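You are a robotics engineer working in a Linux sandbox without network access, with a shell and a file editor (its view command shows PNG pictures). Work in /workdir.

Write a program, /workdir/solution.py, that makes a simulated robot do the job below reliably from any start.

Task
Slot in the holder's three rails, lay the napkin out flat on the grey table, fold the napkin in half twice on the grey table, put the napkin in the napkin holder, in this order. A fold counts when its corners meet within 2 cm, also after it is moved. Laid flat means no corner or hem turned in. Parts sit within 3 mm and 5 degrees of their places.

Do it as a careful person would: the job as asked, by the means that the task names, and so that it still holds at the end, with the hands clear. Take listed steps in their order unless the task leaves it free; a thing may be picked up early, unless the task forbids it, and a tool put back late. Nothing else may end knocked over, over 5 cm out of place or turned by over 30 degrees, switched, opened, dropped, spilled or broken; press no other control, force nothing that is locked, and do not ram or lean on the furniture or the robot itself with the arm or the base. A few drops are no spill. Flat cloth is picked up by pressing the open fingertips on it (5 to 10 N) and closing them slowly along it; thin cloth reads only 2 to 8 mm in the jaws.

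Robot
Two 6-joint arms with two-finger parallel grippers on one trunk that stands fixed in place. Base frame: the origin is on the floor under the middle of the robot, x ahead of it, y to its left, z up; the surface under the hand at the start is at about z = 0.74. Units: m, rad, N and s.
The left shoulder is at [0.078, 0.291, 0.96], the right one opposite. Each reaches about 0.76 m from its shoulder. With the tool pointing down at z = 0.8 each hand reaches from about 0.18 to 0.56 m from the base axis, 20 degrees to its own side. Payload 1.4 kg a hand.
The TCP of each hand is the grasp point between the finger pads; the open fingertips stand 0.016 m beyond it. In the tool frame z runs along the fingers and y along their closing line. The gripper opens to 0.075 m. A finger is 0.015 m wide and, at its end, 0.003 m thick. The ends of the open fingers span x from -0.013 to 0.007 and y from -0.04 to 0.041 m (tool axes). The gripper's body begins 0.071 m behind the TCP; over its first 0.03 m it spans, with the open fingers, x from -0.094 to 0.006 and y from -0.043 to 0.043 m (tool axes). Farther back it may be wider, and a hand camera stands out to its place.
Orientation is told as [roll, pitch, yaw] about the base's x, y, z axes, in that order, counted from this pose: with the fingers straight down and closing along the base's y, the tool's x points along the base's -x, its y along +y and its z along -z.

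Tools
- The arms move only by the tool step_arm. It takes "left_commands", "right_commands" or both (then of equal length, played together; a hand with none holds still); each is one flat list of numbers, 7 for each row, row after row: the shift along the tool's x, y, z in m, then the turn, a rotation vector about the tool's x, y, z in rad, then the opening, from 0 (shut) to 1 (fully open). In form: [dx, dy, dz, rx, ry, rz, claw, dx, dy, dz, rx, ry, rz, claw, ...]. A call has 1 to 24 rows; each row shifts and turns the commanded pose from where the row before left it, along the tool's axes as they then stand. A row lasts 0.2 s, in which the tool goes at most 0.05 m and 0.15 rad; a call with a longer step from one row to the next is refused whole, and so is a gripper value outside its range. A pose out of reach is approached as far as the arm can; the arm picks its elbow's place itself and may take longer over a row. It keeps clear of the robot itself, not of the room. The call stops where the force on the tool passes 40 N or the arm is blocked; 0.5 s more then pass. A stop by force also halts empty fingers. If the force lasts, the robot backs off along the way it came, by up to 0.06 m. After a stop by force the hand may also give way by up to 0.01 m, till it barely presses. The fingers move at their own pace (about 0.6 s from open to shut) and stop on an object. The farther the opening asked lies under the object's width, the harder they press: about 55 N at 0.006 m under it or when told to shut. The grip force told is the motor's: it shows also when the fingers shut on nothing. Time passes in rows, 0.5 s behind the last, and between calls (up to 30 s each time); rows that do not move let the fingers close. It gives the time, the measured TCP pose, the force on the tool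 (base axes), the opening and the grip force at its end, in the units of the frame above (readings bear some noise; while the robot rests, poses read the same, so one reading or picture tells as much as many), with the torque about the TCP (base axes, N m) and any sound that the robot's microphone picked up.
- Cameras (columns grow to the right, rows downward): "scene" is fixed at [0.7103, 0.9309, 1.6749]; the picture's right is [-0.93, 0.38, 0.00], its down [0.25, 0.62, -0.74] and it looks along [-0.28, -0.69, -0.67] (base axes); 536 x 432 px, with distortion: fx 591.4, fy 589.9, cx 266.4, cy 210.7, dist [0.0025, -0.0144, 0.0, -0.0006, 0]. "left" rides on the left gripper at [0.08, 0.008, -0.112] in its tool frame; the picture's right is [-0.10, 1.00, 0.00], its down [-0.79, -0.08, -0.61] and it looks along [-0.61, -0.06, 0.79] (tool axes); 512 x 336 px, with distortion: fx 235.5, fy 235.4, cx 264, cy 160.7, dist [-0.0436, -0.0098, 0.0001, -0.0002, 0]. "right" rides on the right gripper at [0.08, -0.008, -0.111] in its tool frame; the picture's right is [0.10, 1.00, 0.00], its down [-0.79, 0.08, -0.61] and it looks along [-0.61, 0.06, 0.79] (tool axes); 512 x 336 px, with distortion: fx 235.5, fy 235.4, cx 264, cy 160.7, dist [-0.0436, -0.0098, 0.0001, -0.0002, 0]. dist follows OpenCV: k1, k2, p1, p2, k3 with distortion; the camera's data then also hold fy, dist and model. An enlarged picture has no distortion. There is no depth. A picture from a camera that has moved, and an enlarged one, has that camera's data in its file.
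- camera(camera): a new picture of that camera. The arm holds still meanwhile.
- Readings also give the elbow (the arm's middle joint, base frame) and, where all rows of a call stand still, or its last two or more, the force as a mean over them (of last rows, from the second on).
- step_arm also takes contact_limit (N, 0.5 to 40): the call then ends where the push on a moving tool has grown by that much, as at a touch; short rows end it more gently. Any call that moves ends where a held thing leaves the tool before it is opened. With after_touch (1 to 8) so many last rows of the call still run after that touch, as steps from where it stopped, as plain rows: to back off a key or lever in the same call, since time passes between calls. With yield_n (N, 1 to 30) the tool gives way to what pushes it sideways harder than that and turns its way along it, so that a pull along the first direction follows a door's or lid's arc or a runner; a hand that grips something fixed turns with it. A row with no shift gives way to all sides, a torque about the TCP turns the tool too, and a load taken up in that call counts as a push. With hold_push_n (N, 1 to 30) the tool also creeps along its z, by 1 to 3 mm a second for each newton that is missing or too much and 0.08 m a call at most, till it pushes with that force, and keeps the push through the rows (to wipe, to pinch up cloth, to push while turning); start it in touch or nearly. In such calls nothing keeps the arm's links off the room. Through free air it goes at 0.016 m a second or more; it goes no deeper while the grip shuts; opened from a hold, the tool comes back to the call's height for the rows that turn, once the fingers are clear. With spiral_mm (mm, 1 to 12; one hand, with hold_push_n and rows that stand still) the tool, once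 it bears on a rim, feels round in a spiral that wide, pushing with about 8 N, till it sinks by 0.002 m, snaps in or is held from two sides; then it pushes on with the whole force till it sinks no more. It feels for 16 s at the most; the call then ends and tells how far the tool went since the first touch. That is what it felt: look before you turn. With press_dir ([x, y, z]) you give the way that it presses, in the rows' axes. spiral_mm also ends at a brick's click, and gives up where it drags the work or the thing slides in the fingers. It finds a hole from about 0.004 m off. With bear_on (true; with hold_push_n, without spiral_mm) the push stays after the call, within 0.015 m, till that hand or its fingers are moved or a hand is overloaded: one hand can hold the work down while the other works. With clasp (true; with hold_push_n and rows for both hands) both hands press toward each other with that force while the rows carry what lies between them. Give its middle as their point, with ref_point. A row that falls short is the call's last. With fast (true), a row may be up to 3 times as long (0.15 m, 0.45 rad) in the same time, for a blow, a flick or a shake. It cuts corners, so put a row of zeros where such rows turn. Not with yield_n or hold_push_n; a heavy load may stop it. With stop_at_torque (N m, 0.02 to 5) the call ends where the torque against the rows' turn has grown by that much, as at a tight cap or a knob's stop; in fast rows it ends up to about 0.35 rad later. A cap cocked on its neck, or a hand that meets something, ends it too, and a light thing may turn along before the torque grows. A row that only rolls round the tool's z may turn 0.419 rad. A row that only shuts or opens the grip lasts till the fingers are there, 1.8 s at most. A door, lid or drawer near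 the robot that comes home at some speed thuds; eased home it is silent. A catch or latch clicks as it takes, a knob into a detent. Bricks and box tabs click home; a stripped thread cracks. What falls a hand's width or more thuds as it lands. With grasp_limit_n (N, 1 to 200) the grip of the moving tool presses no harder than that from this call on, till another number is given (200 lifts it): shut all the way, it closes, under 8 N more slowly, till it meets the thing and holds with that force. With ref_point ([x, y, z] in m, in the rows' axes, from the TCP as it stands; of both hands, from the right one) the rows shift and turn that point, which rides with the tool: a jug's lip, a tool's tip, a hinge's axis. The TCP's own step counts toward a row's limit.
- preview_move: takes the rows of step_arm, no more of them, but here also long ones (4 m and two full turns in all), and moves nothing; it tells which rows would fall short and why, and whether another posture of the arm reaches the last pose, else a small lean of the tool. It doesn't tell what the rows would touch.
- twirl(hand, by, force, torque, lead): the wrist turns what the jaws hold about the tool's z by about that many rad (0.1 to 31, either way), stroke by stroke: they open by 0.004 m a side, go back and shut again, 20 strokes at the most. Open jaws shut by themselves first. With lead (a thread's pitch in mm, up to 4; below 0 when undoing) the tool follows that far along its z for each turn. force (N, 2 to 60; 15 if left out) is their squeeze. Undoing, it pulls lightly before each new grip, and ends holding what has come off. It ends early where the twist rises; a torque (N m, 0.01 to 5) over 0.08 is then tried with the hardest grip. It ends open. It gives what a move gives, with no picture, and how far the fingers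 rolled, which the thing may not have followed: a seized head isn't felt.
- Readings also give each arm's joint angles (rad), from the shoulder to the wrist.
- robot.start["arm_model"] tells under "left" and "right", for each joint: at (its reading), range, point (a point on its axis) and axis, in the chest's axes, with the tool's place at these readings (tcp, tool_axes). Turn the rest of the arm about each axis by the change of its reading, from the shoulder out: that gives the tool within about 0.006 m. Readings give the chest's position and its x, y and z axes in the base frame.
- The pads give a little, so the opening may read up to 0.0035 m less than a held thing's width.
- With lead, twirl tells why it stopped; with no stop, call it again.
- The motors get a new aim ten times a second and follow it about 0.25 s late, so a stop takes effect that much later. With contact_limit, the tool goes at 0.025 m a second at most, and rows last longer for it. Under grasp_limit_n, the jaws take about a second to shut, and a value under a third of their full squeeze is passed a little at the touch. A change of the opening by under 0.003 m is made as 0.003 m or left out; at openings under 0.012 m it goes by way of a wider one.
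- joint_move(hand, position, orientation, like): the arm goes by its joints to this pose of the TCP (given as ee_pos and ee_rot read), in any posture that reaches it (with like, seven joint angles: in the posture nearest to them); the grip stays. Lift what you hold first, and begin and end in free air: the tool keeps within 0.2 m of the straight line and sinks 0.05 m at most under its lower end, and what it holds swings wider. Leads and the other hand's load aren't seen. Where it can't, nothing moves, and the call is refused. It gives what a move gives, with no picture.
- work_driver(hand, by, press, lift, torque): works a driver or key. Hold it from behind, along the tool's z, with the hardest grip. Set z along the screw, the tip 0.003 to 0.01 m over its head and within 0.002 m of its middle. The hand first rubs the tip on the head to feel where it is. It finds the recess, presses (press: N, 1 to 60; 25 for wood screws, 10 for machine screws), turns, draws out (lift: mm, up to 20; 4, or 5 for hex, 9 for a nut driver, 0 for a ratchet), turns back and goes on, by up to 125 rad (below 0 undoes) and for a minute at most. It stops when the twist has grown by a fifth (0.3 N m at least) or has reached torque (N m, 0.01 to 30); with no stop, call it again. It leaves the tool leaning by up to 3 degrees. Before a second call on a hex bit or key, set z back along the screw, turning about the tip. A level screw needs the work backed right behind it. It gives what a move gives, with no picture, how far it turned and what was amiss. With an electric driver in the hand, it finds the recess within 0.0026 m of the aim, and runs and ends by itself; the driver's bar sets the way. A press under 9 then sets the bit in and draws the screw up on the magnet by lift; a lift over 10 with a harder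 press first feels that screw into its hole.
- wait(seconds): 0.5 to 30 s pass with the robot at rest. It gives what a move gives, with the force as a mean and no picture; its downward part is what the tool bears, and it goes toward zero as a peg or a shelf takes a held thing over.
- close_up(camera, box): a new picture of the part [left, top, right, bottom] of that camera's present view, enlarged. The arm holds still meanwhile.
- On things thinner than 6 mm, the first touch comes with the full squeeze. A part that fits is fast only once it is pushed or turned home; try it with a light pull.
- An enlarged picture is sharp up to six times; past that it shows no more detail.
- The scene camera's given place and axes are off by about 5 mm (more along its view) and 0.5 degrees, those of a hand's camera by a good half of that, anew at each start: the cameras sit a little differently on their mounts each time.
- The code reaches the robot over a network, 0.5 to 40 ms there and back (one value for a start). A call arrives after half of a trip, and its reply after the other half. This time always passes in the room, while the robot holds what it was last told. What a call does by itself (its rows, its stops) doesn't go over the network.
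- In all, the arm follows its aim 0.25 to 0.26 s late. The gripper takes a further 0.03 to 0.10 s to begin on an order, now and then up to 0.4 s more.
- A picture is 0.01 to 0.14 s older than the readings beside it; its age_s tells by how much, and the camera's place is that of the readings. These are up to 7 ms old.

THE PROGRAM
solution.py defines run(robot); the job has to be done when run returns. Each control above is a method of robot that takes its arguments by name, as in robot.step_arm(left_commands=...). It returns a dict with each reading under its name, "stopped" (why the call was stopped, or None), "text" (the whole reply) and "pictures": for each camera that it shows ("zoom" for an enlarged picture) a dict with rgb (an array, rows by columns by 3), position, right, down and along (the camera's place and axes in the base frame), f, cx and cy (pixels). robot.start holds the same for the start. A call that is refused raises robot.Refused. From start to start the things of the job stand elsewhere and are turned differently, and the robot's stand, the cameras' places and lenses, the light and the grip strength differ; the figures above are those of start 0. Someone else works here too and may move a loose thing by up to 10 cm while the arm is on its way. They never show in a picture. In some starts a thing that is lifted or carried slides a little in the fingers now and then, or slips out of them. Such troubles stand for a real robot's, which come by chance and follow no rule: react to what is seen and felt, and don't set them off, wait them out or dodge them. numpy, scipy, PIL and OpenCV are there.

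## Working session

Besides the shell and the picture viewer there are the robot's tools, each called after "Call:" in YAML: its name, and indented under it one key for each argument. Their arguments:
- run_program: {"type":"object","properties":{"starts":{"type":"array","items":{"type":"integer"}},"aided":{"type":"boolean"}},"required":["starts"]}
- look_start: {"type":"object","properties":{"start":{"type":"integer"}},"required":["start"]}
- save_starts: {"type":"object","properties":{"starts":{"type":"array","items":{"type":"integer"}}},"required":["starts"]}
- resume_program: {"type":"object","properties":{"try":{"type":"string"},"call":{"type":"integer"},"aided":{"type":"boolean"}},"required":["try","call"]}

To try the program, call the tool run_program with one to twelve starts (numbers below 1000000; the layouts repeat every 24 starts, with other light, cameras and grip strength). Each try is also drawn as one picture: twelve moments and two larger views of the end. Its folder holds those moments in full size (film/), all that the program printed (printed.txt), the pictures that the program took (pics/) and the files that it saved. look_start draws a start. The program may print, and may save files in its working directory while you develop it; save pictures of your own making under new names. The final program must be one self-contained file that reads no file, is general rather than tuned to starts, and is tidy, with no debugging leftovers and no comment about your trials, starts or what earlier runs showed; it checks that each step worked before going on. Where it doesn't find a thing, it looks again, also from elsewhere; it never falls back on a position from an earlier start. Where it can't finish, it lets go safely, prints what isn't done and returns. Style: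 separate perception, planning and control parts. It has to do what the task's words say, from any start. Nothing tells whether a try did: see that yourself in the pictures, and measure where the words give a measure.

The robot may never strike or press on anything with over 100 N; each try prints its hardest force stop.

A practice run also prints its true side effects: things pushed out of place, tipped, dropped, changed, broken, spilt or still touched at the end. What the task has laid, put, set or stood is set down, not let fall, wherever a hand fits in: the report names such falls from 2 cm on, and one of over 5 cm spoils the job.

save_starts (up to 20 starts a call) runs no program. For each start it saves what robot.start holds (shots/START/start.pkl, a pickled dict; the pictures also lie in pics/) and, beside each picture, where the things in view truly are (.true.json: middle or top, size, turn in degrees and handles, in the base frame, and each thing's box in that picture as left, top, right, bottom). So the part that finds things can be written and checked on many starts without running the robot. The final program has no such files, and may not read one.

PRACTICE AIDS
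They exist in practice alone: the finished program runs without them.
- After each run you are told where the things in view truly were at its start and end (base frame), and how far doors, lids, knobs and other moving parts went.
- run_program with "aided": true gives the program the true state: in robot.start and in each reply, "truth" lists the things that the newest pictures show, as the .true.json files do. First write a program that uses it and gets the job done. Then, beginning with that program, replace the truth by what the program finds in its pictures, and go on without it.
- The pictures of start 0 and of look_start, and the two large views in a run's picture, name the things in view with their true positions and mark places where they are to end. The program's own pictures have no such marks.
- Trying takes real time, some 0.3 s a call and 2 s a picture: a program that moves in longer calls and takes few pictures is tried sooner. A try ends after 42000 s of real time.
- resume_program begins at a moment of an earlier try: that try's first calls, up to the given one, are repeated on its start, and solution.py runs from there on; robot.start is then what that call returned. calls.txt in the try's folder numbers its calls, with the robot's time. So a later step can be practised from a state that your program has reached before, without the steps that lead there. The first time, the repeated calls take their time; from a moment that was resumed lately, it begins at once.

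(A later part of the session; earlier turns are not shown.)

```bash
cd /workdir && cat parts/p45_folds.py parts/p34_hems.py parts/p32_sheet.py parts/p05_dev.py; du -sh runs view shots pics; df -h /workdir | tail -1
```

```text
# =============================================================================
# Planning: the folds
# =============================================================================

HALF_SIDE = NAPKIN_SIDE / 2
AHEAD, LEFT = direction(0.0), direction(np.pi / 2)


def half_place(holder):
    """Where the halved napkin is to lie for both hands to reach its near end: x runs along it, y from its crease to its hems."""
    corner = [0.39, min(holder.p[1] - np.interp(holder.p[0], (0.45, 0.49), (0.205, 0.17)), 0.02), TABLE_Z]
    return flat_pose(corner, -0.55) @ Pose([HALF_SIDE, -HALF_SIDE / 2, 0.0])


class CreasePoses:
    """The poses of hands that hold the first crease, on its way from the pinched line to its place.

    The frames' x point at the hems. BITE is how far the cloth reaches up between the fingers."""

    BITE = 0.02

    def __init__(self, left, right, place):
        self.end = place @ flat_pose([0.0, -HALF_SIDE / 2, 0.0], np.pi / 2)
        self.line = flat_pose(at_height((left.tip + right.tip) / 2, TABLE_Z + 0.012), heading(left.tip - right.tip) - np.pi / 2)
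        self.holds = {arm: self.line.inverse() @ tip_pose(at_height(arm.tip, (arm.goal @ FINGERTIP)[2]), arm.pose.R) for arm in (left, right)}

    def station(self, arm, back, height, tilt=0.5):
        """The hand so far before the end and so high, its fingers pointing at the hems by as near to tilt as they can."""
        poses = [self.end @ Pose([self.BITE + back, 0.0, height], rot([0.0, -each, 0.0])) @ self.holds[arm]
                 for each in sorted(np.arange(-4, 12) * 0.1, key=lambda other: abs(other - tilt))]
        return next((pose for pose in poses if can_hold(arm, pose)), poses[0])

    def path(self, arm):
        """Up till both halves hang free, and then back and down so that they trail."""
        free = HALF_SIDE - 0.028
        top = self.station(arm, free + 0.12, free + 0.042)
        return ([arching(self.line @ self.holds[arm], top, part, up) for part, up in ((0.0, 0.35), (0.15, 0.7), (0.4, 1.0), (0.7, 1.0), (1.0, 1.0))],
                [self.station(arm, *where) for where in ((free - 0.03, free - 0.015), (0.012, 0.025), (-0.003, 0.012))])


def scoop_pose(lower_tip, way, roll, opening, lean=1.04):
    """A hand that points this way with one finger over the other, as flat as the table lets it.

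    At no roll the camera is on its left, and roll takes it down."""
    axes = tool_axes(way - np.pi / 2 + roll, lean * direction(way))
    return tip_pose(np.asarray(lower_tip) + (opening / 2 + 0.002) * np.sign(axes[2, 1]) * axes[:, 1], axes)


class HemPoses:
    """The hands' poses for the second fold, in the frame of the halved napkin's near open corner.

    The right hand takes the crease near its end and lifts it. The left one puts a finger under the raised hem,
    runs along it to the corner and takes both layers by their faces."""

    HOLD, GRIP = np.array([0.044, 0.026 - HALF_SIDE, 0.0]), np.array([0.03, -0.042, 0.012])

    @staticmethod
    def holding(tip, raised=0.0, opening=0.0):
        """The right hand at the crease; raised, from 0 to 1, tips the end of the crease up."""
        return scoop_pose(tip, np.pi / 2 + 0.15, -0.3 * raised, opening, 1.04 + 0.16 * raised)

    @staticmethod
    def tracing(tip, roll=0.0, opening=JAW_TRAVEL):
        """The left hand at the hem; roll keeps it clear of the other hand and of the stand."""
        return scoop_pose(tip, -0.5 - 0.15 * roll, roll, opening)


class HemTurn:
    """The way of the held hem in the second fold: up, away from the robot while the free half trails, and back over that half.

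    corners has, for each hand, the frame of the lower corner that its own is to meet, and holds where its fingertip lies from its own.
    A station is x, height, pitch and the part of the way gone to those frames. DOWN lists legs: a speed, stations, and how far
    from their places the corners are then looked for. slope is how much higher the left hand holds the hanging sheet."""

    RISE = ((0.03, 0.1, 0.4, 0.0), (0.0, 0.22, 0.7, 0.4), (-0.11, 0.32, 0.7))
    DOWN = ((0.015, ((0.02, 0.275, 0.7), (0.12, 0.21, 0.6), (0.17, 0.16, 0.5), (0.13, 0.12, 0.4)), 0.08),
            (0.012, ((0.08, 0.065, 0.1),), 0.045))
    LANDED = (0.034, 0.012, 0.0)
    DEPTH = 0.036

    def __init__(self, frames, holds):
        self.holds, self.slope = holds, 0.015
        frame = next(frame for arm, frame in frames.items() if arm.side < 0)
        sides = {arm: Pose([0.0, (frame.inverse() @ arm.goal @ FINGERTIP)[1] - hold[1], frames[arm].p[2] - frame.p[2]]) for arm, hold in holds.items()}
        self.begins = {arm: frame @ side for arm, side in sides.items()}
        self.planned = {arm: flat_pose(frame.p + [0.02, -0.015, 0.0], -0.3) @ side for arm, side in sides.items()}
        self.corners = dict(self.planned)

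    @property
    def frames(self):
        """The frame of the landed hem's open corner, as each arm has it."""
        return {arm: corner @ Pose([self.LANDED[0] - self.DEPTH, HALF_SIDE * (arm.side < 0), 0.004]) for arm, corner in self.corners.items()}

    def shift(self, by):
        """Moves the frames so that the open corner goes by so much in its own: the upper half swings about the end of the fold."""
        frame = next(corner for arm, corner in self.corners.items() if arm.side > 0)
        motion = Pose().turned(-by[1] / HALF_SIDE * UP, frame @ (HALF_SIDE * AHEAD)).shifted(by[0] * frame.R[:, 0])
        self.corners = {arm: motion @ corner for arm, corner in self.corners.items()}

    @property
    def place(self):
        one, other = self.corners.values()
        middle = one.toward(other, 0.5)
        return middle @ flat_pose([HALF_SIDE / 2, 0.0, TABLE_Z - middle.p[2]], np.pi)

    def aim(self, seen):
        """Moves the frames to where the corners were seen. One that was not seen goes with the other."""
        log('  lower', {a.name: None if s is None else (s[:2] * 1000).round() for a, s in seen.items()})  #DEV
        found = [shift for shift in seen.values() if shift is not None]
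        mean = np.mean(found or [np.zeros(3)], axis=0)
        for arm, shift in seen.items():
            self.corners[arm] @= Pose(mean if shift is None else mean + np.clip(shift - mean, -0.015 * AHEAD, 0.015 * AHEAD))

    def pose(self, arm, x, height, pitch, part=1.0, opening=0.0):
        """A hand that holds the hem from its side; pitch points the cloth down."""
        own, other = self.corners[arm], next(corner for each, corner in self.corners.items() if each is not arm)
        depth, y, _ = self.holds[arm]
        height += arm.side * np.interp(height, (0.1, 0.2), (0.0, self.slope / 2))
        tip = [x + (own.inverse() @ other.p)[0] * abs(y) / HALF_SIDE, y, height] + (depth - self.DEPTH) * rot(2 * pitch * LEFT) @ AHEAD
        hand = (HemPoses.tracing if arm.side > 0 else HemPoses.holding)(tip, 0.0, opening)
        return self.begins[arm].toward(own, part) @ hand.turned(pitch * LEFT, tip)

    def leaving(self, arm, aside, opening):
        return self.pose(arm, self.LANDED[0] - aside / 8, 0.012, 0.0, 1.0, opening).shifted(aside * arm.side * self.corners[arm].R[:, 1])


def outer_corner(view, frame, side, height, reach, slants=(0.8,)):
    """Where in this frame the cloth's corner lies that points to -x and to this side along y. None if none shows within reach.

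    It is the mean of the outermost points in the directions with these slants, which lies between the corners of two layers."""
    rows, columns = np.nonzero(ndimage.binary_opening(view.purple > 0.14, np.ones((3, 3))))
    pixels = np.c_[columns, rows]
    points = view.on_level(pixels, frame.p[2] + height)
    local = frame.inverse() @ points

    def outermost(among, slant):
        return among[np.argsort(local[among, 0] - slant * side * local[among, 1])[:5]]

    near = np.flatnonzero((np.abs(local[:, :2]) < reach + 0.04).all(axis=1) & ((points - view.pose.p) @ view.pose.R[:, 2] > 0))
    tip = outermost(near, 0.8)
    if len(near) < 300 or not view.shows(pixels[tip], 3).all() or np.abs(local[tip, :2]).max() > reach:
        return None
    near = near[np.linalg.norm(local[near] - local[tip[0]], axis=1) < 0.03]
    return at_height(np.mean([local[outermost(near, slant)] for slant in slants], axis=(0, 1)), 0.0)


def layer_corners(view, frame):
    """Where in this frame, whose x points out of a folded napkin's corner, the corners of its layers show. None if they don't.

    The top layer's comes first: it ends where a wedge no longer fits between the edges' shadows. The others are tips of the outline."""
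    chart = Chart((-0.075, -0.055), (0.035, 0.055), 0.00025)
    pixels = view.project(frame @ chart.points(0.001))
    shown = view.shows(pixels, 4)
    parts = ndimage.label(ndimage.binary_opening(view.sample(view.purple, pixels) > 0.14, np.ones((5, 5))))[0]
    cloth = ndimage.binary_fill_holes(parts == 1 + np.bincount(parts.ravel(), minlength=2)[1:].argmax())
    inner = ndimage.binary_erosion(cloth & shown, iterations=6)
    if inner.sum() < 5000:
        return None
    shade = np.log(view.rgb.sum(axis=2, dtype=np.float32) + 10)
    steep = view.sample(ndimage.gaussian_gradient_magnitude(shade - cv2.GaussianBlur(shade, (0, 0), 4.0), 1.5), pixels)
    edges = np.clip(steep / np.median(steep[inner]) - 3.0, 0, 1)
    wedge = cv2.fillConvexPoly(np.zeros((141, 61), np.float32), np.array([[30, 140], [0, 70], [0, 0], [60, 0], [60, 70]]), 1.0)
    clear = np.argwhere(inner & (cv2.filter2D(np.maximum(edges, ~cloth) * shown, -1, wedge, anchor=(30, 140)) < 25))
    reach = (cloth * np.arange(len(cloth))[:, None]).max(axis=0)
    tips = [(reach[column], column) for column in signal.find_peaks(reach, prominence=4)[0] if shown[reach[column], column]]
    DEBUG['stack'] = (edges * cloth, cloth, clear, tips)  #DEV
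    if len(clear) == 0 or not tips:
        return None
    top = view.on_level(pixels[tuple(clear[-1])], frame.p[2] + 0.006)
    return np.vstack([frame.inverse() @ top, chart.point(tips, 0.001)])


def widest_gap(corners):
    return np.linalg.norm(corners[:, None] - corners, axis=-1).max()


def top_shift(corners, spare=0.007):
    """The shift that brings the first of these corners within so much of the farthest one."""
    way = at_height(max(corners - corners[0], key=norm), 0.0)
    return unit(way) * max(0.0, norm(way) - spare)


def ends_short(view, frame):
    """Whether a lower layer ends too far short of the hems, seen from low down at the open side, which runs along this frame's x.

    The gaps between the layers taper off along that side. Only at a layer's end does a shadow stop all at once."""
    chart = Chart((-0.075, 0.0), (0.03, 0.015), 0.00025)
    pixels = view.project(frame @ chart.points(0.002))
    cloth = ndimage.binary_opening((view.sample(view.purple, pixels) > 0.14) & view.shows(pixels, 10), np.ones((5, 5)))
    shade = view.sample(np.log(view.rgb.sum(axis=2, dtype=np.float32) + 30), pixels)
    along, across = (ndimage.gaussian_filter(shade, 1.5, order=order) for order in ((1, 0), (0, 1)))
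    steps = ndimage.uniform_filter((-along - 0.7 * np.abs(across)).clip(0) * np.roll(cloth, 5, axis=0), (6, 14), mode="constant")
    short = (np.nonzero(cloth)[0].max(initial=0) - np.arange(len(cloth))) * chart.cell
    DEBUG['step'] = steps[(short > CORNERS_MEET) & (short < 0.045)].max(initial=0)  #DEV
    return (steps[(short > CORNERS_MEET) & (short < 0.045)] > 0.03).any()


class Sheet:
    """The napkin lying as a rectangle: frame is its middle, half its half sizes.

    Once it is measured, faults tells how far the cloth's outline strays from each point of the rim; nan where that didn't show.
    skew tells how far the weave is drawn awry: by so much the hem ahead lies to the right of the one behind."""

    RIM = np.array([point for s in np.linspace(-1, 1, 12, endpoint=False) for point in ((s, -1), (1, s), (-s, 1), (-1, -s))])
    CORNERS = np.abs(RIM).min(axis=1) == 1

    def __init__(self, frame, half):
        self.frame, self.half, self.faults, self.skew = frame, np.array(half, float), None, 0.0

    @classmethod
    def around(cls, napkin, half, yaw):
        """The rectangle of these half sizes, the longer one first, that covers the napkin best, turned as near to yaw as can be."""
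        box = cv2.boxPoints(cv2.minAreaRect(napkin.points[:, :2].astype(np.float32)))
        longer = max(box[1] - box[0], box[2] - box[1], key=norm)
        period = np.pi / 2 if half[0] == half[1] else np.pi
        return cls(flat_pose(at_height(box.mean(axis=0), TABLE_Z), yaw + wrap(heading(longer) - yaw, period)), half)

    def at(self, u, v):
        """The point at these parts of the half sizes."""
        return self.frame @ [u * self.half[0], v * self.half[1], 0.0]

    @property
    def rim(self):
        return np.array([self.at(u, v) for u, v in self.RIM])

    def outline_in(self, sight):
        local = self.frame.inverse() @ TABLE_CHART.points(TABLE_Z)
        points, seen = sight.outline((np.abs(local[..., :2]) < self.half + 0.02).all(axis=-1))
        return points[seen]

    def fitted(self, points, give=0.004):
        """The rectangle that fits outline points best. Its half sizes may give by about so much."""
        sheet = self
        for scale in (0.02, 0.01, 0.005, 0.003, 0.003):
            local = (sheet.frame.inverse() @ points)[:, :2]
            axis = (np.abs(local) - sheet.half).argmax(axis=1)
            normal = np.eye(2)[axis] * np.sign(local)
            errors = (local * normal).sum(axis=1) - sheet.half[axis]
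            slopes = np.c_[normal, local[:, 0] * normal[:, 1] - local[:, 1] * normal[:, 0], np.abs(normal)]
            weights = 1 / (1 + (errors / scale) ** 2) / 0.01 ** 2
            firm = 1 / np.square([0.03, 0.03, 0.3, give, give])
            step = np.linalg.solve(slopes.T @ (weights[:, None] * slopes) + np.diag(firm),
                                   slopes.T @ (weights * errors) + firm * np.r_[0, 0, 0, self.half - sheet.half])
            sheet = Sheet(sheet.frame @ flat_pose([step[0], step[1], 0.0], step[2]), sheet.half + step[3:])
        return sheet

    def measured(self, sight):
        """This sheet as a picture shows it, or None."""
        points = self.outline_in(sight)
        if len(points) < 150:
            return None
        sheet = self.fitted(points)
        shown = ndimage.map_coordinates(ndimage.binary_erosion(sight.known, iterations=6), TABLE_CHART.index(sheet.rim).T, order=0)
        gaps = np.linalg.norm(sheet.rim[:, None, :2] - points[None, :, :2], axis=-1).min(axis=1)
        sheet.faults, sheet.skew = np.where(shown, gaps, np.nan), sheet.skew_of(points)
        return sheet

    def skew_of(self, points):
        """The skew, from how far the outline reaches beyond the rim at the ends of one diagonal and falls short at the other's."""
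        local = (self.frame.inverse() @ points)[:, :2]
        parts = np.sign(local).prod(axis=1) * np.abs(local / self.half).min(axis=1).clip(0.01, 1)
        return -4 * parts ** 17 @ (np.abs(local) - self.half).max(axis=1) / (parts ** 18).sum()

    def is_spread(self, least=0.145):
        """Whether the cloth roughly is a rectangle, of at least these half sizes."""
        return self.half.min() > least and (self.faults < 0.012).mean() > 0.55

    def has_size(self, half):
        spare = self.half - half
        return spare.max() < 0.008 and spare.min() > (-0.004 if (half == SPREAD).all() else -0.012)

    def ragged(self, half):
        """The points of the rim where a sheet of these half sizes lacks a corner or a piece of hem, or has cloth sticking out.

        The ends of a quarter's last crease may be rounded."""
        return self.rim[self.faults > (0.01 + 0.0025 * self.CORNERS if (half == SPREAD).all() else 0.018 + 0.012 * (self.RIM[:, 0] < -0.6))]

    def is_neat(self, half):
        return self.has_size(half) and len(self.ragged(half)) == 0 and np.isnan(self.faults).mean() < 0.4


def measure_sheet(sight, half, yaw, keep_out):
    """The cloth in a picture as a rectangle of about these half sizes. None if there is none."""
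    napkin = Napkin([sight], keep_out)
    return Sheet.around(napkin, half, yaw).measured(sight) if napkin.found else None
import sys, os, time, pickle  #DEV
np.set_printoptions(precision=4, suppress=True, linewidth=190)  #DEV
DEV = dict(pics=[], t0=time.time(), file=None, truth=None, tag='')  #DEV
def log(*a):  #DEV
    if DEV['file'] is None: DEV['file'] = open('log.txt', 'a', buffering=1) if '/runs/' in os.getcwd() else sys.stdout  #DEV
    print(*a, file=DEV['file'])  #DEV
def record(rig, camera, picture, reply, view):  #DEV
    watch()  #DEV
    DEV['truth'] = reply.get('truth', DEV['truth']); n = len(DEV['pics']); DEV['pics'].append(n)  #DEV
    os.makedirs('rec', exist_ok=True)  #DEV
    pic = dict(picture); pic['rgb'] = cv2.imencode('.png', picture['rgb'][..., ::-1])[1]  #DEV
    pickle.dump(dict(pic=pic, cam=camera, tag=DEV['tag'], grey=rig.grey[camera], truth=reply.get('truth'), fingers=np.packbits(view.hidden), cal=(view.pose.p, view.pose.R), tools={h: (a.pose.p, a.pose.R) for h, a in rig.arms.items()}, qs={h: a.q for h, a in rig.arms.items()}, lead={h: a.lead for h, a in rig.arms.items()}, lag={h: a.aim_q - a.q for h, a in rig.arms.items()}, r={k: v for k, v in rig.reply.items() if k not in ('pictures', 'text', 'truth')}), open(f'rec/{n:03d}.pkl', 'wb'))  #DEV
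    log(f'  pic {n} {camera} {DEV["tag"]}')  #DEV
def trace(rig, chunks):  #DEV
    watch()  #DEV
    for l in rig.reply['text'].splitlines():  #DEV
        if not l.startswith(('left_', 'right_', 'time_s', 'chest', 'left joints allow', 'right joints allow', 'truth', 'stops so far')): log('    TEXT', l[:300])  #DEV
    for a, c in chunks.items(): log(f"    t={rig.reply['time_s']:.1f} real={time.time()-DEV['t0']:.0f} {a.name[0]} n={len(c)} tip={(a.tip*1000).round(1)} miss={(a.miss*1000).round(1)} rot={np.degrees(rotvec(a.goal.R@a.pose.R.T)).round(1)} lag={((a.aim_q-a.q)*1000).round(0)} F={rig.reply[a.name+'_wrist_force']} w={a.width} gf={a.squeeze} {rig.reply['stopped'] or ''}")  #DEV
def truth(name): return [t for t in DEV['truth'] if t['name'] == name]  #DEV
def start_number(): return int(os.getcwd().split('start')[-1].split('_')[0])  #DEV
DEV['limit'] = 1500  #DEV
def watch():  #DEV
    if '/runs/' in os.getcwd() and time.time() - DEV['t0'] > DEV['limit']: raise KeyboardInterrupt('watchdog')  #DEV
class Counted:  #DEV
    def __init__(s, robot, n=0): s.r = robot; s.start = robot.start; s.Refused = robot.Refused; DEV['calls'] = n  #DEV
    def __getattr__(s, k):  #DEV
        def f(**kw): r = getattr(s.r, k)(**kw); DEV['calls'] += 1; return r  #DEV
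        return f  #DEV
def checkpoint(b, name, **extra):  #DEV
    c = b.calibration; d = dict(start=b.rig.robot.start, calls=DEV['calls'], state=c.state, spread=c.spread, reply={k: v for k, v in b.rig.reply.items() if k != 'pictures'}, slotted=[(p.p, p.R) for p in b.slotted], extra=extra, arms={h: {k: getattr(a, k) for k in ('aim_q', 'goal_q', 'lead', 'push', 'opening', 'motors')} for h, a in b.rig.arms.items()})  #DEV
    pickle.dump(d, open(f'ck_{name}.pkl', 'wb')); log('CHECKPOINT', name, 'call', DEV['calls'])  #DEV
def restore(cls, robot, file):  #DEV
    DEV['t0'] = time.time(); d = pickle.load(open(file, 'rb')); r = Counted(robot, d['calls']); r.start = d['start']; b = cls(r)  #DEV
    b.calibration = c = Calibration(b.arms, Pose()); c.state, c.spread = d['state'], d['spread']; b.rig.read(d['reply']); b.slotted = [Pose(*p) for p in d['slotted']]  #DEV
    for h, a in b.rig.arms.items():  #DEV
        a.__dict__.update(d['arms'][h]); a.calibrate(c.state[c.part[a]][:6], c.state[c.part[a]][6:])  #DEV
    return b, d['extra']  #DEV
def napkin_truth(tag=''):  #DEV
    for t in (truth('napkin') if DEV['truth'] else [])[:1]:  #DEV
        oc = np.array(t['own_corners']); log('NAPKIN', tag, 'open', t['lies_open'], 'top', t['top_z'], (oc * 1000).round().astype(int).tolist(), 'sides', (np.linalg.norm(oc - np.roll(oc, 1, 0), axis=1) * 1000).round())  #DEV
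def rail_truth(rail, holder):  #DEV
    if not DEV['truth']: return  #DEV
    H = [t for t in truth('napkin holder') if 'centre' in t]; R = truth('rhinestone rail')  #DEV
    if not H or not R: return log('    truth: none')  #DEV
    H = flat_pose(at_height(H[0]['centre'], TABLE_Z), np.radians(H[0]['yaw'] + 90)); mine = holder.inverse() @ rail  #DEV
    t = min(R, key=lambda t: norm(H.inverse() @ t['centre'] - mine.p))  #DEV
    log('    truth: rail', ((H.inverse() @ t['centre']) * 1000).round(), 'yaw', t['yaw'], 'tilt', t['tilt'], t['foot_top_z'], 'believed', (mine.p * 1000).round(1), round(np.degrees(mine.yaw), 1), 'holder', H.p[:2], round(np.degrees(H.yaw)))  #DEV
def rails_truth():  #DEV
    H = [t for t in truth('napkin holder') if 'centre' in t] if DEV['truth'] else []  #DEV
    if not H: return None  #DEV
    H = flat_pose(at_height(H[0]['centre'], TABLE_Z), np.radians(H[0]['yaw'] + 90))  #DEV
    return [((H.inverse() @ t['centre']) * 1000).round().astype(int).tolist() + [t['tilt']] for t in truth('rhinestone rail')]  #DEV
def zoom(rig, tag, point, reach=.2): DEV['tag'] = tag; rig.zoom(np.array(point), reach); napkin_truth(tag)  #DEV
def corners_true(): t = truth('napkin') if DEV['truth'] else []; return np.array(t[0]['own_corners']) if t else None  #DEV
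def fold_truth(tag):  #DEV
    c = corners_true()  #DEV
    if c is not None: log(tag, 'xy gaps', np.sort(np.linalg.norm(c[:, None, :2] - c[None, :, :2], axis=-1)[np.triu_indices(4, 1)] * 1000).round())  #DEV
def peep(rig, tag, arms):  #DEV
    if DEV.get('peep') or not arms: DEV['tag'] = tag; [rig.look(c) for c in [a.name for a in arms] or ['scene']]  #DEV
def corner_ids(grips):  #DEV
    c = corners_true(); d = [np.linalg.norm((c - g.corner.point)[:, :2], axis=1) for g in grips] if c is not None else []  #DEV
    return ''.join(str(e.argmin()) if e.min() < .03 else 'abcd'[e.argmin()] if e.min() < .07 else '-' for e in d)  #DEV
def hold_hem(grips): return all(grip.at_corner and abs(wrap(tool_yaw(grip.pose) - heading(grip.hem), np.pi)) < 0.4 for grip in grips)  #DEV
def hem_shot(rig, frames, tag):  #DEV
    f = frames[rig.left]; zoom(rig, 'z-' + tag, f @ [.1, -.08, .03], .16); DEV['tag'] = tag  #DEV
    if corners_true() is not None: log('HEM', tag, rig.left.width, rig.right.width, (f.inverse() @ np.array([*corners_true(), rig.left.tip, rig.right.tip]) * 1000).round().astype(int).tolist())  #DEV
15G	runs
11M	view
208M	shots
4.0K	pics
/dev/vda        252G   17G   65G  21% /
```

```bash
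cd /workdir && cat parts/p70_job.py parts/p72_cloth.py; for d in $(ls runs | cut -c1-3 | sort -u | tail -30); do echo -n "$d:$(ls runs/${d}_*/rec/ 2>/dev/null | grep -c pkl) "; done
```

```text
# =============================================================================
# The job: looking round
# =============================================================================

class Bench:
    """The robot at the table: gets about, looks, and keeps track of the holder."""

    TRAVEL_Z = TABLE_Z + 0.11

    def __init__(self, robot):
        self.rig = Rig(robot)
        self.arms = list(self.rig.arms.values())
        self.calibration = None
        self.slotted = []

    @property
    def holder(self):
        return self.calibration.holder

    @property
    def keep_out(self):
        """The part of the table's plan beyond the holder, where other pink things stand."""
        return TABLE_CHART.points(TABLE_Z)[..., 1] > self.holder.p[1] + BASE_HALF

    def out_of_time(self):
        return self.rig.reply["time_s"] > PATIENCE

    def travel(self, goals, opening=None, settle=0.0):
        """Takes the arms to these poses, rising clear of the table first. An arm that gets stuck draws off and tries again."""
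        for _ in range(3):
            rise = {arm: Way(arm.goal.shifted((self.TRAVEL_Z - arm.tip[2]) * UP)) for arm in goals
                    if arm.tip[2] < self.TRAVEL_Z - 0.03}
            joints = {arm: arm.chain.solve(rise[arm].pose, arm.goal_q)[0] if arm in rise else arm.goal_q for arm in self.arms}
            idle = [arm for arm in self.arms if arm.tip[2] > self.TRAVEL_Z - 0.03 and arm.opening > 0]
            swings = [{arm: Way(pose, opening if arm in goals else None, swing=True) for arm, pose in stage.items()}
                      for stage in plan_route(joints, goals, idle)]
            done = self.rig.move(*([rise] if rise else []), *swings, speed=0.04, free=False)
            if done or all(arm.pose.gap(pose)[0] < 0.03 and arm.pose.gap(pose)[1] < 0.2 for arm, pose in goals.items()):
                break
            log('  STUCK')  #DEV
            for arm in goals:
                room = at_height([0.36, 0.25 * arm.side], max(arm.tip[2], self.TRAVEL_Z))
                self.rig.go(arm, arm.goal.shifted(0.06 * unit(room - arm.tip)), free=False)
        for arm in goals:
            self.rig.renew(arm)
        if settle:
            self.rig.settle(list(goals), settle)

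    def rest(self, arms, place=rest_pose):
        away = {arm: pose for arm, pose in zip(arms, map(place, arms)) if norm(pose.p - arm.pose.p) > 0.03}
        if away:
            self.travel(away)

    def sight_holder(self, arm, view, anew=False):
        """Measures the holder in a hand's picture; anew, it may have been moved. Gives its pose in that picture, or None."""
        guess, score = spot_holder(view, self.holder)
        if score < 0.1:
            return None
        seen, agree, spread = fit_holder(view, guess, np.r_[[0.02] * 3, [0.08] * 3],
                                         rails=[guess @ place for place in self.slotted], pearls=PEARLS if anew else ())
        log(f'  holder {arm.name} score {score:.2f} agree {agree}', len(DEBUG.get('pearls', ())))  #DEV
        if agree < (50 if anew else 90):
            return None
        if anew:
            self.calibration.forget_holder(seen)
        self.calibration.add_holder(arm, view, seen, spread)
        return seen

    def look_at_holder(self, arm, yaw=0.0):
        """Finds the holder again. Gives a picture of the whole of it, and its pose in that picture."""
        for turn in yaw + np.array([0.0, 0.0, 0.3, -0.3, 0.6]):
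            pose = view_pose(arm, self.holder.p - 0.04 * direction(turn), turn, 0.36, 0.55)
            if pose is not None:
                self.travel({arm: pose}, JAW_TRAVEL)
                view, before = self.rig.look(arm.name), self.holder
                seen = self.sight_holder(arm, view, anew=True)
                if seen is not None and norm(self.holder.p - before.p) < 0.025:
                    return view, seen
        raise Halt("the holder was lost from sight")

    def find_holder(self):
        """Finds the holder, and learns from pictures of it where the hands truly are."""
        DEV['tag'] = 'cal'  #DEV
        self.rest(self.arms)
        holder, score = max((spot_holder(self.rig.look(camera)) for camera in ("scene",) + HANDS), key=lambda s: s[1])
        if score < 0.15:
            raise Halt("the holder was not found")
        self.calibration = Calibration(self.arms, holder)
        for arm in (self.rig.right, self.rig.left):
            views = []
            for turn, height in ((0.0, 0.36), (1.3, 0.34), (0.7, 0.25), (-0.7, 0.25), (-1.4, 0.34)):
                pose = view_pose(arm, self.holder.p, heading(outward(arm, self.holder.p)) + turn * arm.side, height)
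                if pose is not None:
                    self.travel({arm: pose})
                    views.append(self.rig.look(arm.name))
                    self.sight_holder(arm, views[-1])
            self.calibration.add_fingertips(arm, views)
            if arm is self.rig.right:
                self.rest([arm])
        log('CAL', (self.calibration.state * 1000).round(0))  #DEV
        self.place_scene_camera()

    def clear_view(self, points):
        """Takes the arms out of the scene camera's view of these points."""
        self.rest(self.arms, lambda arm: out_of_sight(arm, self.rig.scene.pose.p, points))

    def place_scene_camera(self):
        """Learns from the holder where the scene camera truly is."""
        self.clear_view(self.holder @ box_corners(np.zeros(3), (BASE_HALF, BASE_HALF, 0.0)))
        view = self.rig.look("scene")
        guess, score = spot_holder(view, self.holder)
        seen, agree, _ = fit_holder(view, guess, np.r_[[0.02] * 3, [0.009] * 3], reaches=(4, 3, 2))
        log(f'SCENE score {score:.2f} agree {agree}', (seen.error_to(self.holder) * 1000).round())  #DEV
        if agree > 80 and norm(seen.p - self.holder.p) < 0.05:
            self.rig.scene_error = self.holder @ seen.inverse()

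    def sight_of(self, view, z):
        """What a picture shows of cloth at this height, clear of the holder's posts and rails."""
        rail = np.vstack([box_corners(np.zeros(3), RAIL_HALF * [part, 1, 1]) for part in (0.2, 0.6, 1.0)])
        view.mark_hulls(self.holder, POSTS + [place @ rail for place in self.slotted], 0.0)
        return Sight(view, z)

    def sheet_in(self, view, place, half):
        """The napkin as a sheet of about these half sizes that is turned most like this place, or None."""
        layers = np.prod(SPREAD / half)
        sheet = measure_sheet(self.sight_of(view, place.p[2] + 0.002 * layers), half, place.yaw, self.keep_out)
        napkin_truth(f'check{layers:.0f}'); fold_truth(f'GAPS{layers:.0f}')  #DEV
        if sheet: f = sheet.faults; log('SHEET', (sheet.frame.p[:2] * 1000).round(), round(sheet.frame.yaw, 2), (sheet.half * 2000).round(), 'rim', np.sort(f[np.isfinite(f)] * 1000)[::-1][:5].round(), 'unseen', np.isnan(f).sum(), 'place', (place.p[:2] * 1000).round(), round(place.yaw, 2))  #DEV
        return sheet

    def look_over(self, arm, sheet, yaw, z):
        """The sheet, which stands so high, as this arm's camera sees it from above. None if it is not there."""
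        pose = view_pose(arm, sheet.frame.p - (sheet.half[1] - 0.08) * direction(yaw), yaw, 0.3, 0.25)
        if pose is None:
            return sheet
        self.travel({arm: pose}, JAW_TRAVEL)
        DEV['tag'] = 'over'  #DEV
        seen = sheet.measured(self.sight_of(self.rig.look(arm.name), z))
        if seen: log('  over', arm.name, ((sheet.frame.inverse() @ seen.frame).p * 1000).round(1), round(seen.frame.yaw - sheet.frame.yaw, 3), (seen.half * 2000).round(), (seen.faults[:4] * 1000).round())  #DEV
        return seen if seen is not None and norm(seen.frame.p - sheet.frame.p) < 0.04 else None

    def see_sheet(self, place, half):
        """The napkin about this place on the table as a sheet, or None. A hand looks at a corner that the scene camera can't see."""
        self.clear_view(Sheet(place, half + 0.02).rim)
        DEV['tag'] = 'z-check'  #DEV
        sheet = self.sheet_in(self.rig.zoom(place.p, half[0] + 0.085), place, half)
        if sheet is not None and sheet.has_size(half) and len(sheet.ragged(half)) == 0:
            hidden = sheet.rim[np.isnan(sheet.faults) & Sheet.CORNERS] - sheet.frame.p
            for arm in [arm for arm in self.arms if (arm.side * hidden[:, 1] > 0).any()]:
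                seen = self.look_over(arm, sheet, -0.7 * arm.side, TABLE_Z + 0.003)
                sheet.faults = np.where(np.isnan(sheet.faults), (seen or sheet).faults, sheet.faults)
        return sheet

    def view_corner(self, arm, sheet, part, yaw, height, slant):
        """A picture of a quarter from this side, aimed so far toward its open corner. None if the arm can't take it."""
        pose = view_pose(arm, sheet.at(part, -part), yaw, height, slant)
        if pose is None:
            return None
        self.travel({arm: pose}, JAW_TRAVEL)
        DEV['tag'] = 'w-' + ('holder' if sheet.frame.p[2] > TABLE_Z + .004 else 'table') + ('-top' if slant < 1 else '-low')  #DEV
        return self.rig.look(arm.name)

    def measure_quarter(self, arm, place, yaw):
        """The quarter about this place and how far apart its corners lie, as seen from above. None unless it shows to lie neatly."""
        view = self.view_corner(arm, Sheet(place, QUARTERED), 0.6, yaw, 0.3, 0.3)
        sheet = view and self.sheet_in(view, place, QUARTERED)
        if sheet is None or not sheet.has_size(QUARTERED) or len(sheet.ragged(QUARTERED)):
            return None
        sheet = Sheet(Pose(at_height(sheet.frame.p, place.p[2]), sheet.frame.R), sheet.half)
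        corner = flat_pose(sheet.at(1, -1), sheet.frame.yaw - np.pi / 4)
        DEV['tag'] = 's' + DEV['tag'][1:]  #DEV
        corners = layer_corners(self.rig.zoom(corner @ [-0.014, 0.0, 0.0], 0.05, arm.name, view), corner)
        c = corners_true(); log('GAP', DEV['tag'][2:], 99 if corners is None else round(1000 * widest_gap(corners)), 'true', 0 if c is None else round(1000 * widest_gap(c)))  #DEV
        return None if corners is None else (sheet, widest_gap(corners))

    def check_quarter(self, arm, place, yaws, within):
        """The quarter about this place, if it lies neatly and its corners meet within so much; else None.

        The hand looks toward these yaws in turn, till it has measured that."""
        for yaw in yaws:
            measured = self.measure_quarter(arm, place, yaw)
            if measured is not None:
                return measured[0] if measured[1] < within else None
        return None

    def hides_corner(self, arm, sheet):
        """Whether a quarter's upper layers hide a corner that lies too far back."""
        view = self.view_corner(arm, sheet, 0.87, sheet.frame.yaw + np.pi / 2, 0.17, 1.2)
        corner = Pose(sheet.at(1, -1), sheet.frame.R)
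        DEV['tag'] = 's' + DEV['tag'][1:]  #DEV
        return view is not None and ends_short(self.rig.zoom(corner @ [-0.02, 0.0, 0.0], 0.045, arm.name, view), corner)

    def find_napkin(self, near):
        """Surveys the table round this place, then the holder, and then the table's far end."""
        for place in (near, self.holder.p - [0.05, 0.08, 0.0], near - [0.0, 0.25, 0.0]):
            napkin = self.survey(place)
            if napkin is not None and napkin.found:
                return napkin
        raise Halt("the napkin was not found")

    def survey(self, near):
        """Looks at the napkin from both sides, and again where part of it was not seen."""
        rig, sights, napkin = self.rig, [], None
        goals = {arm: view_pose(arm, near + [0.0, 0.1 * arm.side, 0.0], -arm.side * np.pi / 2, 0.36, 0.5)
                 for arm in self.arms}
        for _ in range(5):
            goals = {arm: pose for arm, pose in goals.items() if pose is not None}
            if not goals:
                break
            self.travel(goals, JAW_TRAVEL)
            sights += [Sight(rig.look(arm.name)) for arm in goals]
            napkin = Napkin(sights, self.keep_out)
            if not napkin.found or len(napkin.unseen) < 40:
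                break
            gap = napkin.unseen[np.linalg.norm(napkin.unseen - napkin.unseen.mean(axis=0), axis=1).argmin()]
            arm = rig.left if gap[1] > 0.05 else rig.right
            self.rest([rig.other(arm)])
            goals = {arm: view_pose(arm, gap, heading(outward(arm, gap)), 0.35)}
        return napkin


# =============================================================================
# The job: handling cloth
# =============================================================================

def tilted(pose, angle):
    """The pose with one finger lowered and the other raised."""
    return pose.turned(angle * unit(np.cross(pose.R[:, 1], UP)), pose @ FINGERTIP)


class ClothHands:
    """Pinches, lifts and lays the napkin."""

    PRESS = 8.0
    HOLDS = 0.0006

    def __init__(self, bench):
        self.bench, self.rig, self.drifts = bench, bench.rig, {}

    def holding(self):
        return [arm for arm in self.bench.arms if arm.opening == 0 and arm.width > self.HOLDS]

    def touch_down(self, poses):
        """Lowers the fingertips from just over the table onto it. Gives the poses at the height where they stand."""
        for depth in (0.006, 0.014):
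            down = {arm: Way(pose.shifted(-depth * UP)) for arm, pose in poses.items()
                    if depth < 0.01 or arm.miss[2] > -0.003}
            if down and not self.rig.move(down, speed=0.006, free=False):
                break
        for arm in poses:
            arm.stay()
        return {arm: tip_pose(arm.tip, pose.R) for arm, pose in poses.items()}

    def rock(self, standing, on_table=()):
        """Presses the standing fingertips down, and rocks them till both bear."""
        self.rig.move(*[{arm: Way(tilted(pose, 0.01 * part), push=-self.PRESS * UP) for arm, pose in standing.items()}
                        for part in (1.0, 1.1, -1.0, -1.1, 0.0, 0.1)], speed=0.05, free=False)
        for arm in standing:
            log('  pressed', arm.name, ((arm.tip - standing[arm] @ FINGERTIP) * 1000).round(1), 'tilt %.1f' % np.degrees(arm.pose.R[2, 1]))  #DEV
            if arm in on_table:
                self.bench.calibration.add_touch(arm, TABLE_Z + 0.001)
            arm.stay()
            arm.lead[:3] = 0.0

    def pinch(self, poses, opening, on_table=(), within=np.inf):
        """Presses the open fingertips on the cloth, within so much of their places, and shuts them. Gives the arms that hold none.

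        drifts then tells how far each hand was drawn toward the finger that bore harder."""
        rig = self.rig
        if not rig.move({arm: Way(pose.shifted(0.015 * UP), opening) for arm, pose in poses.items()}, speed=0.025, settle=0.002):
            self.withdraw(poses)
            return list(poses)
        standing = self.touch_down(poses)
        slips = {arm: at_height(standing[arm].p - pose.p, 0.0) for arm, pose in poses.items()}
        log('  slips', {a.name: (s @ poses[a].R[:, 1] * 1000).round(1) for a, s in slips.items()})  #DEV
        if any(abs(slips[arm] @ pose.R[:, 1]) > within for arm, pose in poses.items()):
            rig.move({arm: Way(arm.goal.shifted(0.012 * UP)) for arm in poses}, speed=0.012)
            rig.move({arm: Way(pose.shifted(0.015 * UP - slips[arm])) for arm, pose in poses.items()}, speed=0.025, settle=0.002)
            standing = self.touch_down({arm: pose.shifted(-slips[arm]) for arm, pose in poses.items()})
            log('  slips', {a.name: ((standing[a].p - p.p) @ p.R[:, 1] * 1000).round(1) for a, p in poses.items()})  #DEV
        self.rock(standing, on_table)
        ends, tips = {arm: arm.goal for arm in poses}, {arm: arm.tip for arm in poses}
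        for press in self.PRESS * np.array([0.9, 0.4, 0.1, -0.1]):
            done = rig.move({arm: Way(end, 0.0, -press * UP) for arm, end in ends.items()},
                            *[{arm: Way(push=-(press - less) * UP) for arm in poses} for less in (0.4, 0.8)],
                            speed=0.009, free=False)
            if done and all(arm.squeeze > 30 or arm.width < self.HOLDS for arm in poses):
                break
        self.drifts = {arm: (arm.tip - tip) @ arm.pose.R[:, 1] for arm, tip in tips.items()}
        rig.move({arm: Way(arm.goal.shifted(0.012 * UP)) for arm in poses}, speed=0.012)
        peep(rig, 'shut', poses)  #DEV
        log('  widths', {a.name: a.width for a in poses}, opening, 'drifts', [round(1000 * float(d), 1) for d in self.drifts.values()])  #DEV
        return [arm for arm in poses if arm not in self.holding()]

    def unpinch(self, arms, opening):
        """Undoes a pinch: the fingertips press the cloth flat again as they open."""
        self.rig.move({arm: Way(arm.goal.shifted(-0.012 * UP), push=-4.0 * UP) for arm in arms},
                      {arm: Way(opening=opening, push=-4.2 * UP) for arm in arms}, speed=0.009, free=False)
        self.withdraw(arms)

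    def withdraw(self, arms):
        for arm in arms:
            arm.stay()
        self.rig.move({arm: Way(arm.goal.shifted(0.015 * UP)) for arm in arms},
                      {arm: Way(backed_off(arm.goal.shifted(0.04 * UP), 0.04)) for arm in arms}, speed=0.025)

    def let_go(self, arms, opening=0.04):
        self.rig.move({arm: Way(arm.goal.shifted(0.001 * UP), opening) for arm in arms},
                      *[{arm: Way(arm.goal.shifted(rise * UP)) for arm in arms} for rise in (0.002, 0.004)], speed=0.025)
        self.withdraw(arms)

    def put_down(self):
        """Lowers what the hands still hold to the table, and lets go of it."""
        arms = self.holding()
        if arms:
            drop = min(arm.tip[2] - TABLE_Z - 0.01 - 0.02 * abs(arm.pose.R[2, 1]) for arm in arms)
            low = {arm: arm.goal.shifted(-drop * UP) for arm in arms}
            self.rig.move({arm: Way(pose) for arm, pose in low.items()}, speed=0.015, free=False)
            self.rig.move({arm: Way(opening=0.04) for arm in arms}, {arm: Way(backed_off(arm.goal, 0.07)) for arm in arms}, speed=0.015, free=False)

    def bear_on(self, poses):
        self.rig.move({arm: Way(pose.shifted(0.015 * UP)) for arm, pose in poses.items()}, speed=0.025, settle=0.003)
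        self.rock(self.touch_down(poses))

    def press_along(self, *strokes):
        """Presses the open fingertips on the cloth, and takes it along through strokes, each a list of poses for each arm.

        The hands go from one stroke to the next in turn, so that one of them always holds the cloth down."""
        for number, paths in enumerate(strokes):
            firsts = {arm: poses[0] for arm, poses in paths.items()}
            if number == 0:
                self.bench.travel({arm: hovering(pose) for arm, pose in firsts.items()}, 0.06)
                self.bear_on(firsts)
            else:
                for arm, pose in firsts.items():
                    self.rig.move({arm: Way(arm.goal.shifted(0.025 * UP))}, {arm: Way(pose.shifted(0.03 * UP))}, speed=0.025, free=False)
                    self.bear_on({arm: pose})
            slips = {arm: arm.tip - pose @ FINGERTIP for arm, pose in firsts.items()}
            self.rig.move(*[{arm: Way(pose.shifted(slips[arm]), push=-6.0 * UP) for arm, pose in zip(paths, poses)}
                            for poses in list(zip(*paths.values()))[1:]], speed=0.012, free=False)
            if len(paths) > 1: zoom(self.rig, 'z-comb', [.37, -.13, .74], .25)  #DEV
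            if len(strokes) > 1 and number == 0 and 'release' in DEV: self.withdraw(paths); self.rig.robot.wait(seconds=2); zoom(self.rig, 'z-comb-free', [.37, -.13, .74], .25)  #DEV
        self.withdraw(strokes[-1])

    def slide(self, spots, motion, then=None):
        """Slides the cloth by a motion and then on by a shift, with one hand on one of these spots. Tells whether a hand could."""
        paths = plan_slide(self.bench.arms, spots, motion, self.bench.holder, then)
        log('SLIDE', paths and [(a.name, (p[0] @ FINGERTIP).round(3), (p[-1] @ FINGERTIP).round(3), round(motion.yaw, 2)) for a, p in paths.items()])  #DEV
        if paths:
            self.bench.rest([arm for arm in self.bench.arms if arm not in paths])
            self.press_along(paths)
        return bool(paths)

    @staticmethod
    def abreast(yaws, middle, across, span, tilt=0.0):
        """The leg that holds the hands so far apart about a middle; across points to the left hand.

        tilt leans the fingers away from the robot. They lean toward each other as the span and the arms' reach need it."""
        leg = {}
        for arm, yaw in yaws.items():
            tip = middle + arm.side * span / 2 * across
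            lean = np.clip(max(4 * (0.28 - span), 9 * (norm((tip - arm.chain.base)[:2]) - 0.485)), 0.0, 0.6)
            leg[arm] = Way(tip_pose(tip, rot(-tilt * across) @ tool_axes(yaw, -arm.side * lean * across)))
        return leg

    def stretch(self, yaws, middle, across, span, most):
        """Draws the hands apart till the cloth between them is taut. Gives that span."""
        left, right = self.rig.left, self.rig.right
        reached = (left.tip - right.tip) @ across
        while span < most and len(self.holding()) == 2:
            span, before = min(span + 0.015, most), reached
            self.rig.move(self.abreast(yaws, middle, across, span), speed=0.015, free=False)
            reached = (left.tip - right.tip) @ across
            log(f'  stretch {span:.3f} reached {reached:.3f}', left.width, right.width)  #DEV
            if reached < span - 0.014 or reached < min(span - 0.006, before + 0.008):
                return reached - 0.004
        return span
098:41 099:26 100:44 101:39 102:413 103:461 104:2517 105:38 106:39 107:35 108:24 109:27 110:32 111:1860 112:1716 113:474 114:2595 115:130 116:209 117:598 118:1340 119:126 120:223 121:1296 122:2365 123:2714 124:11 125:9 126:0 127:0 
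```

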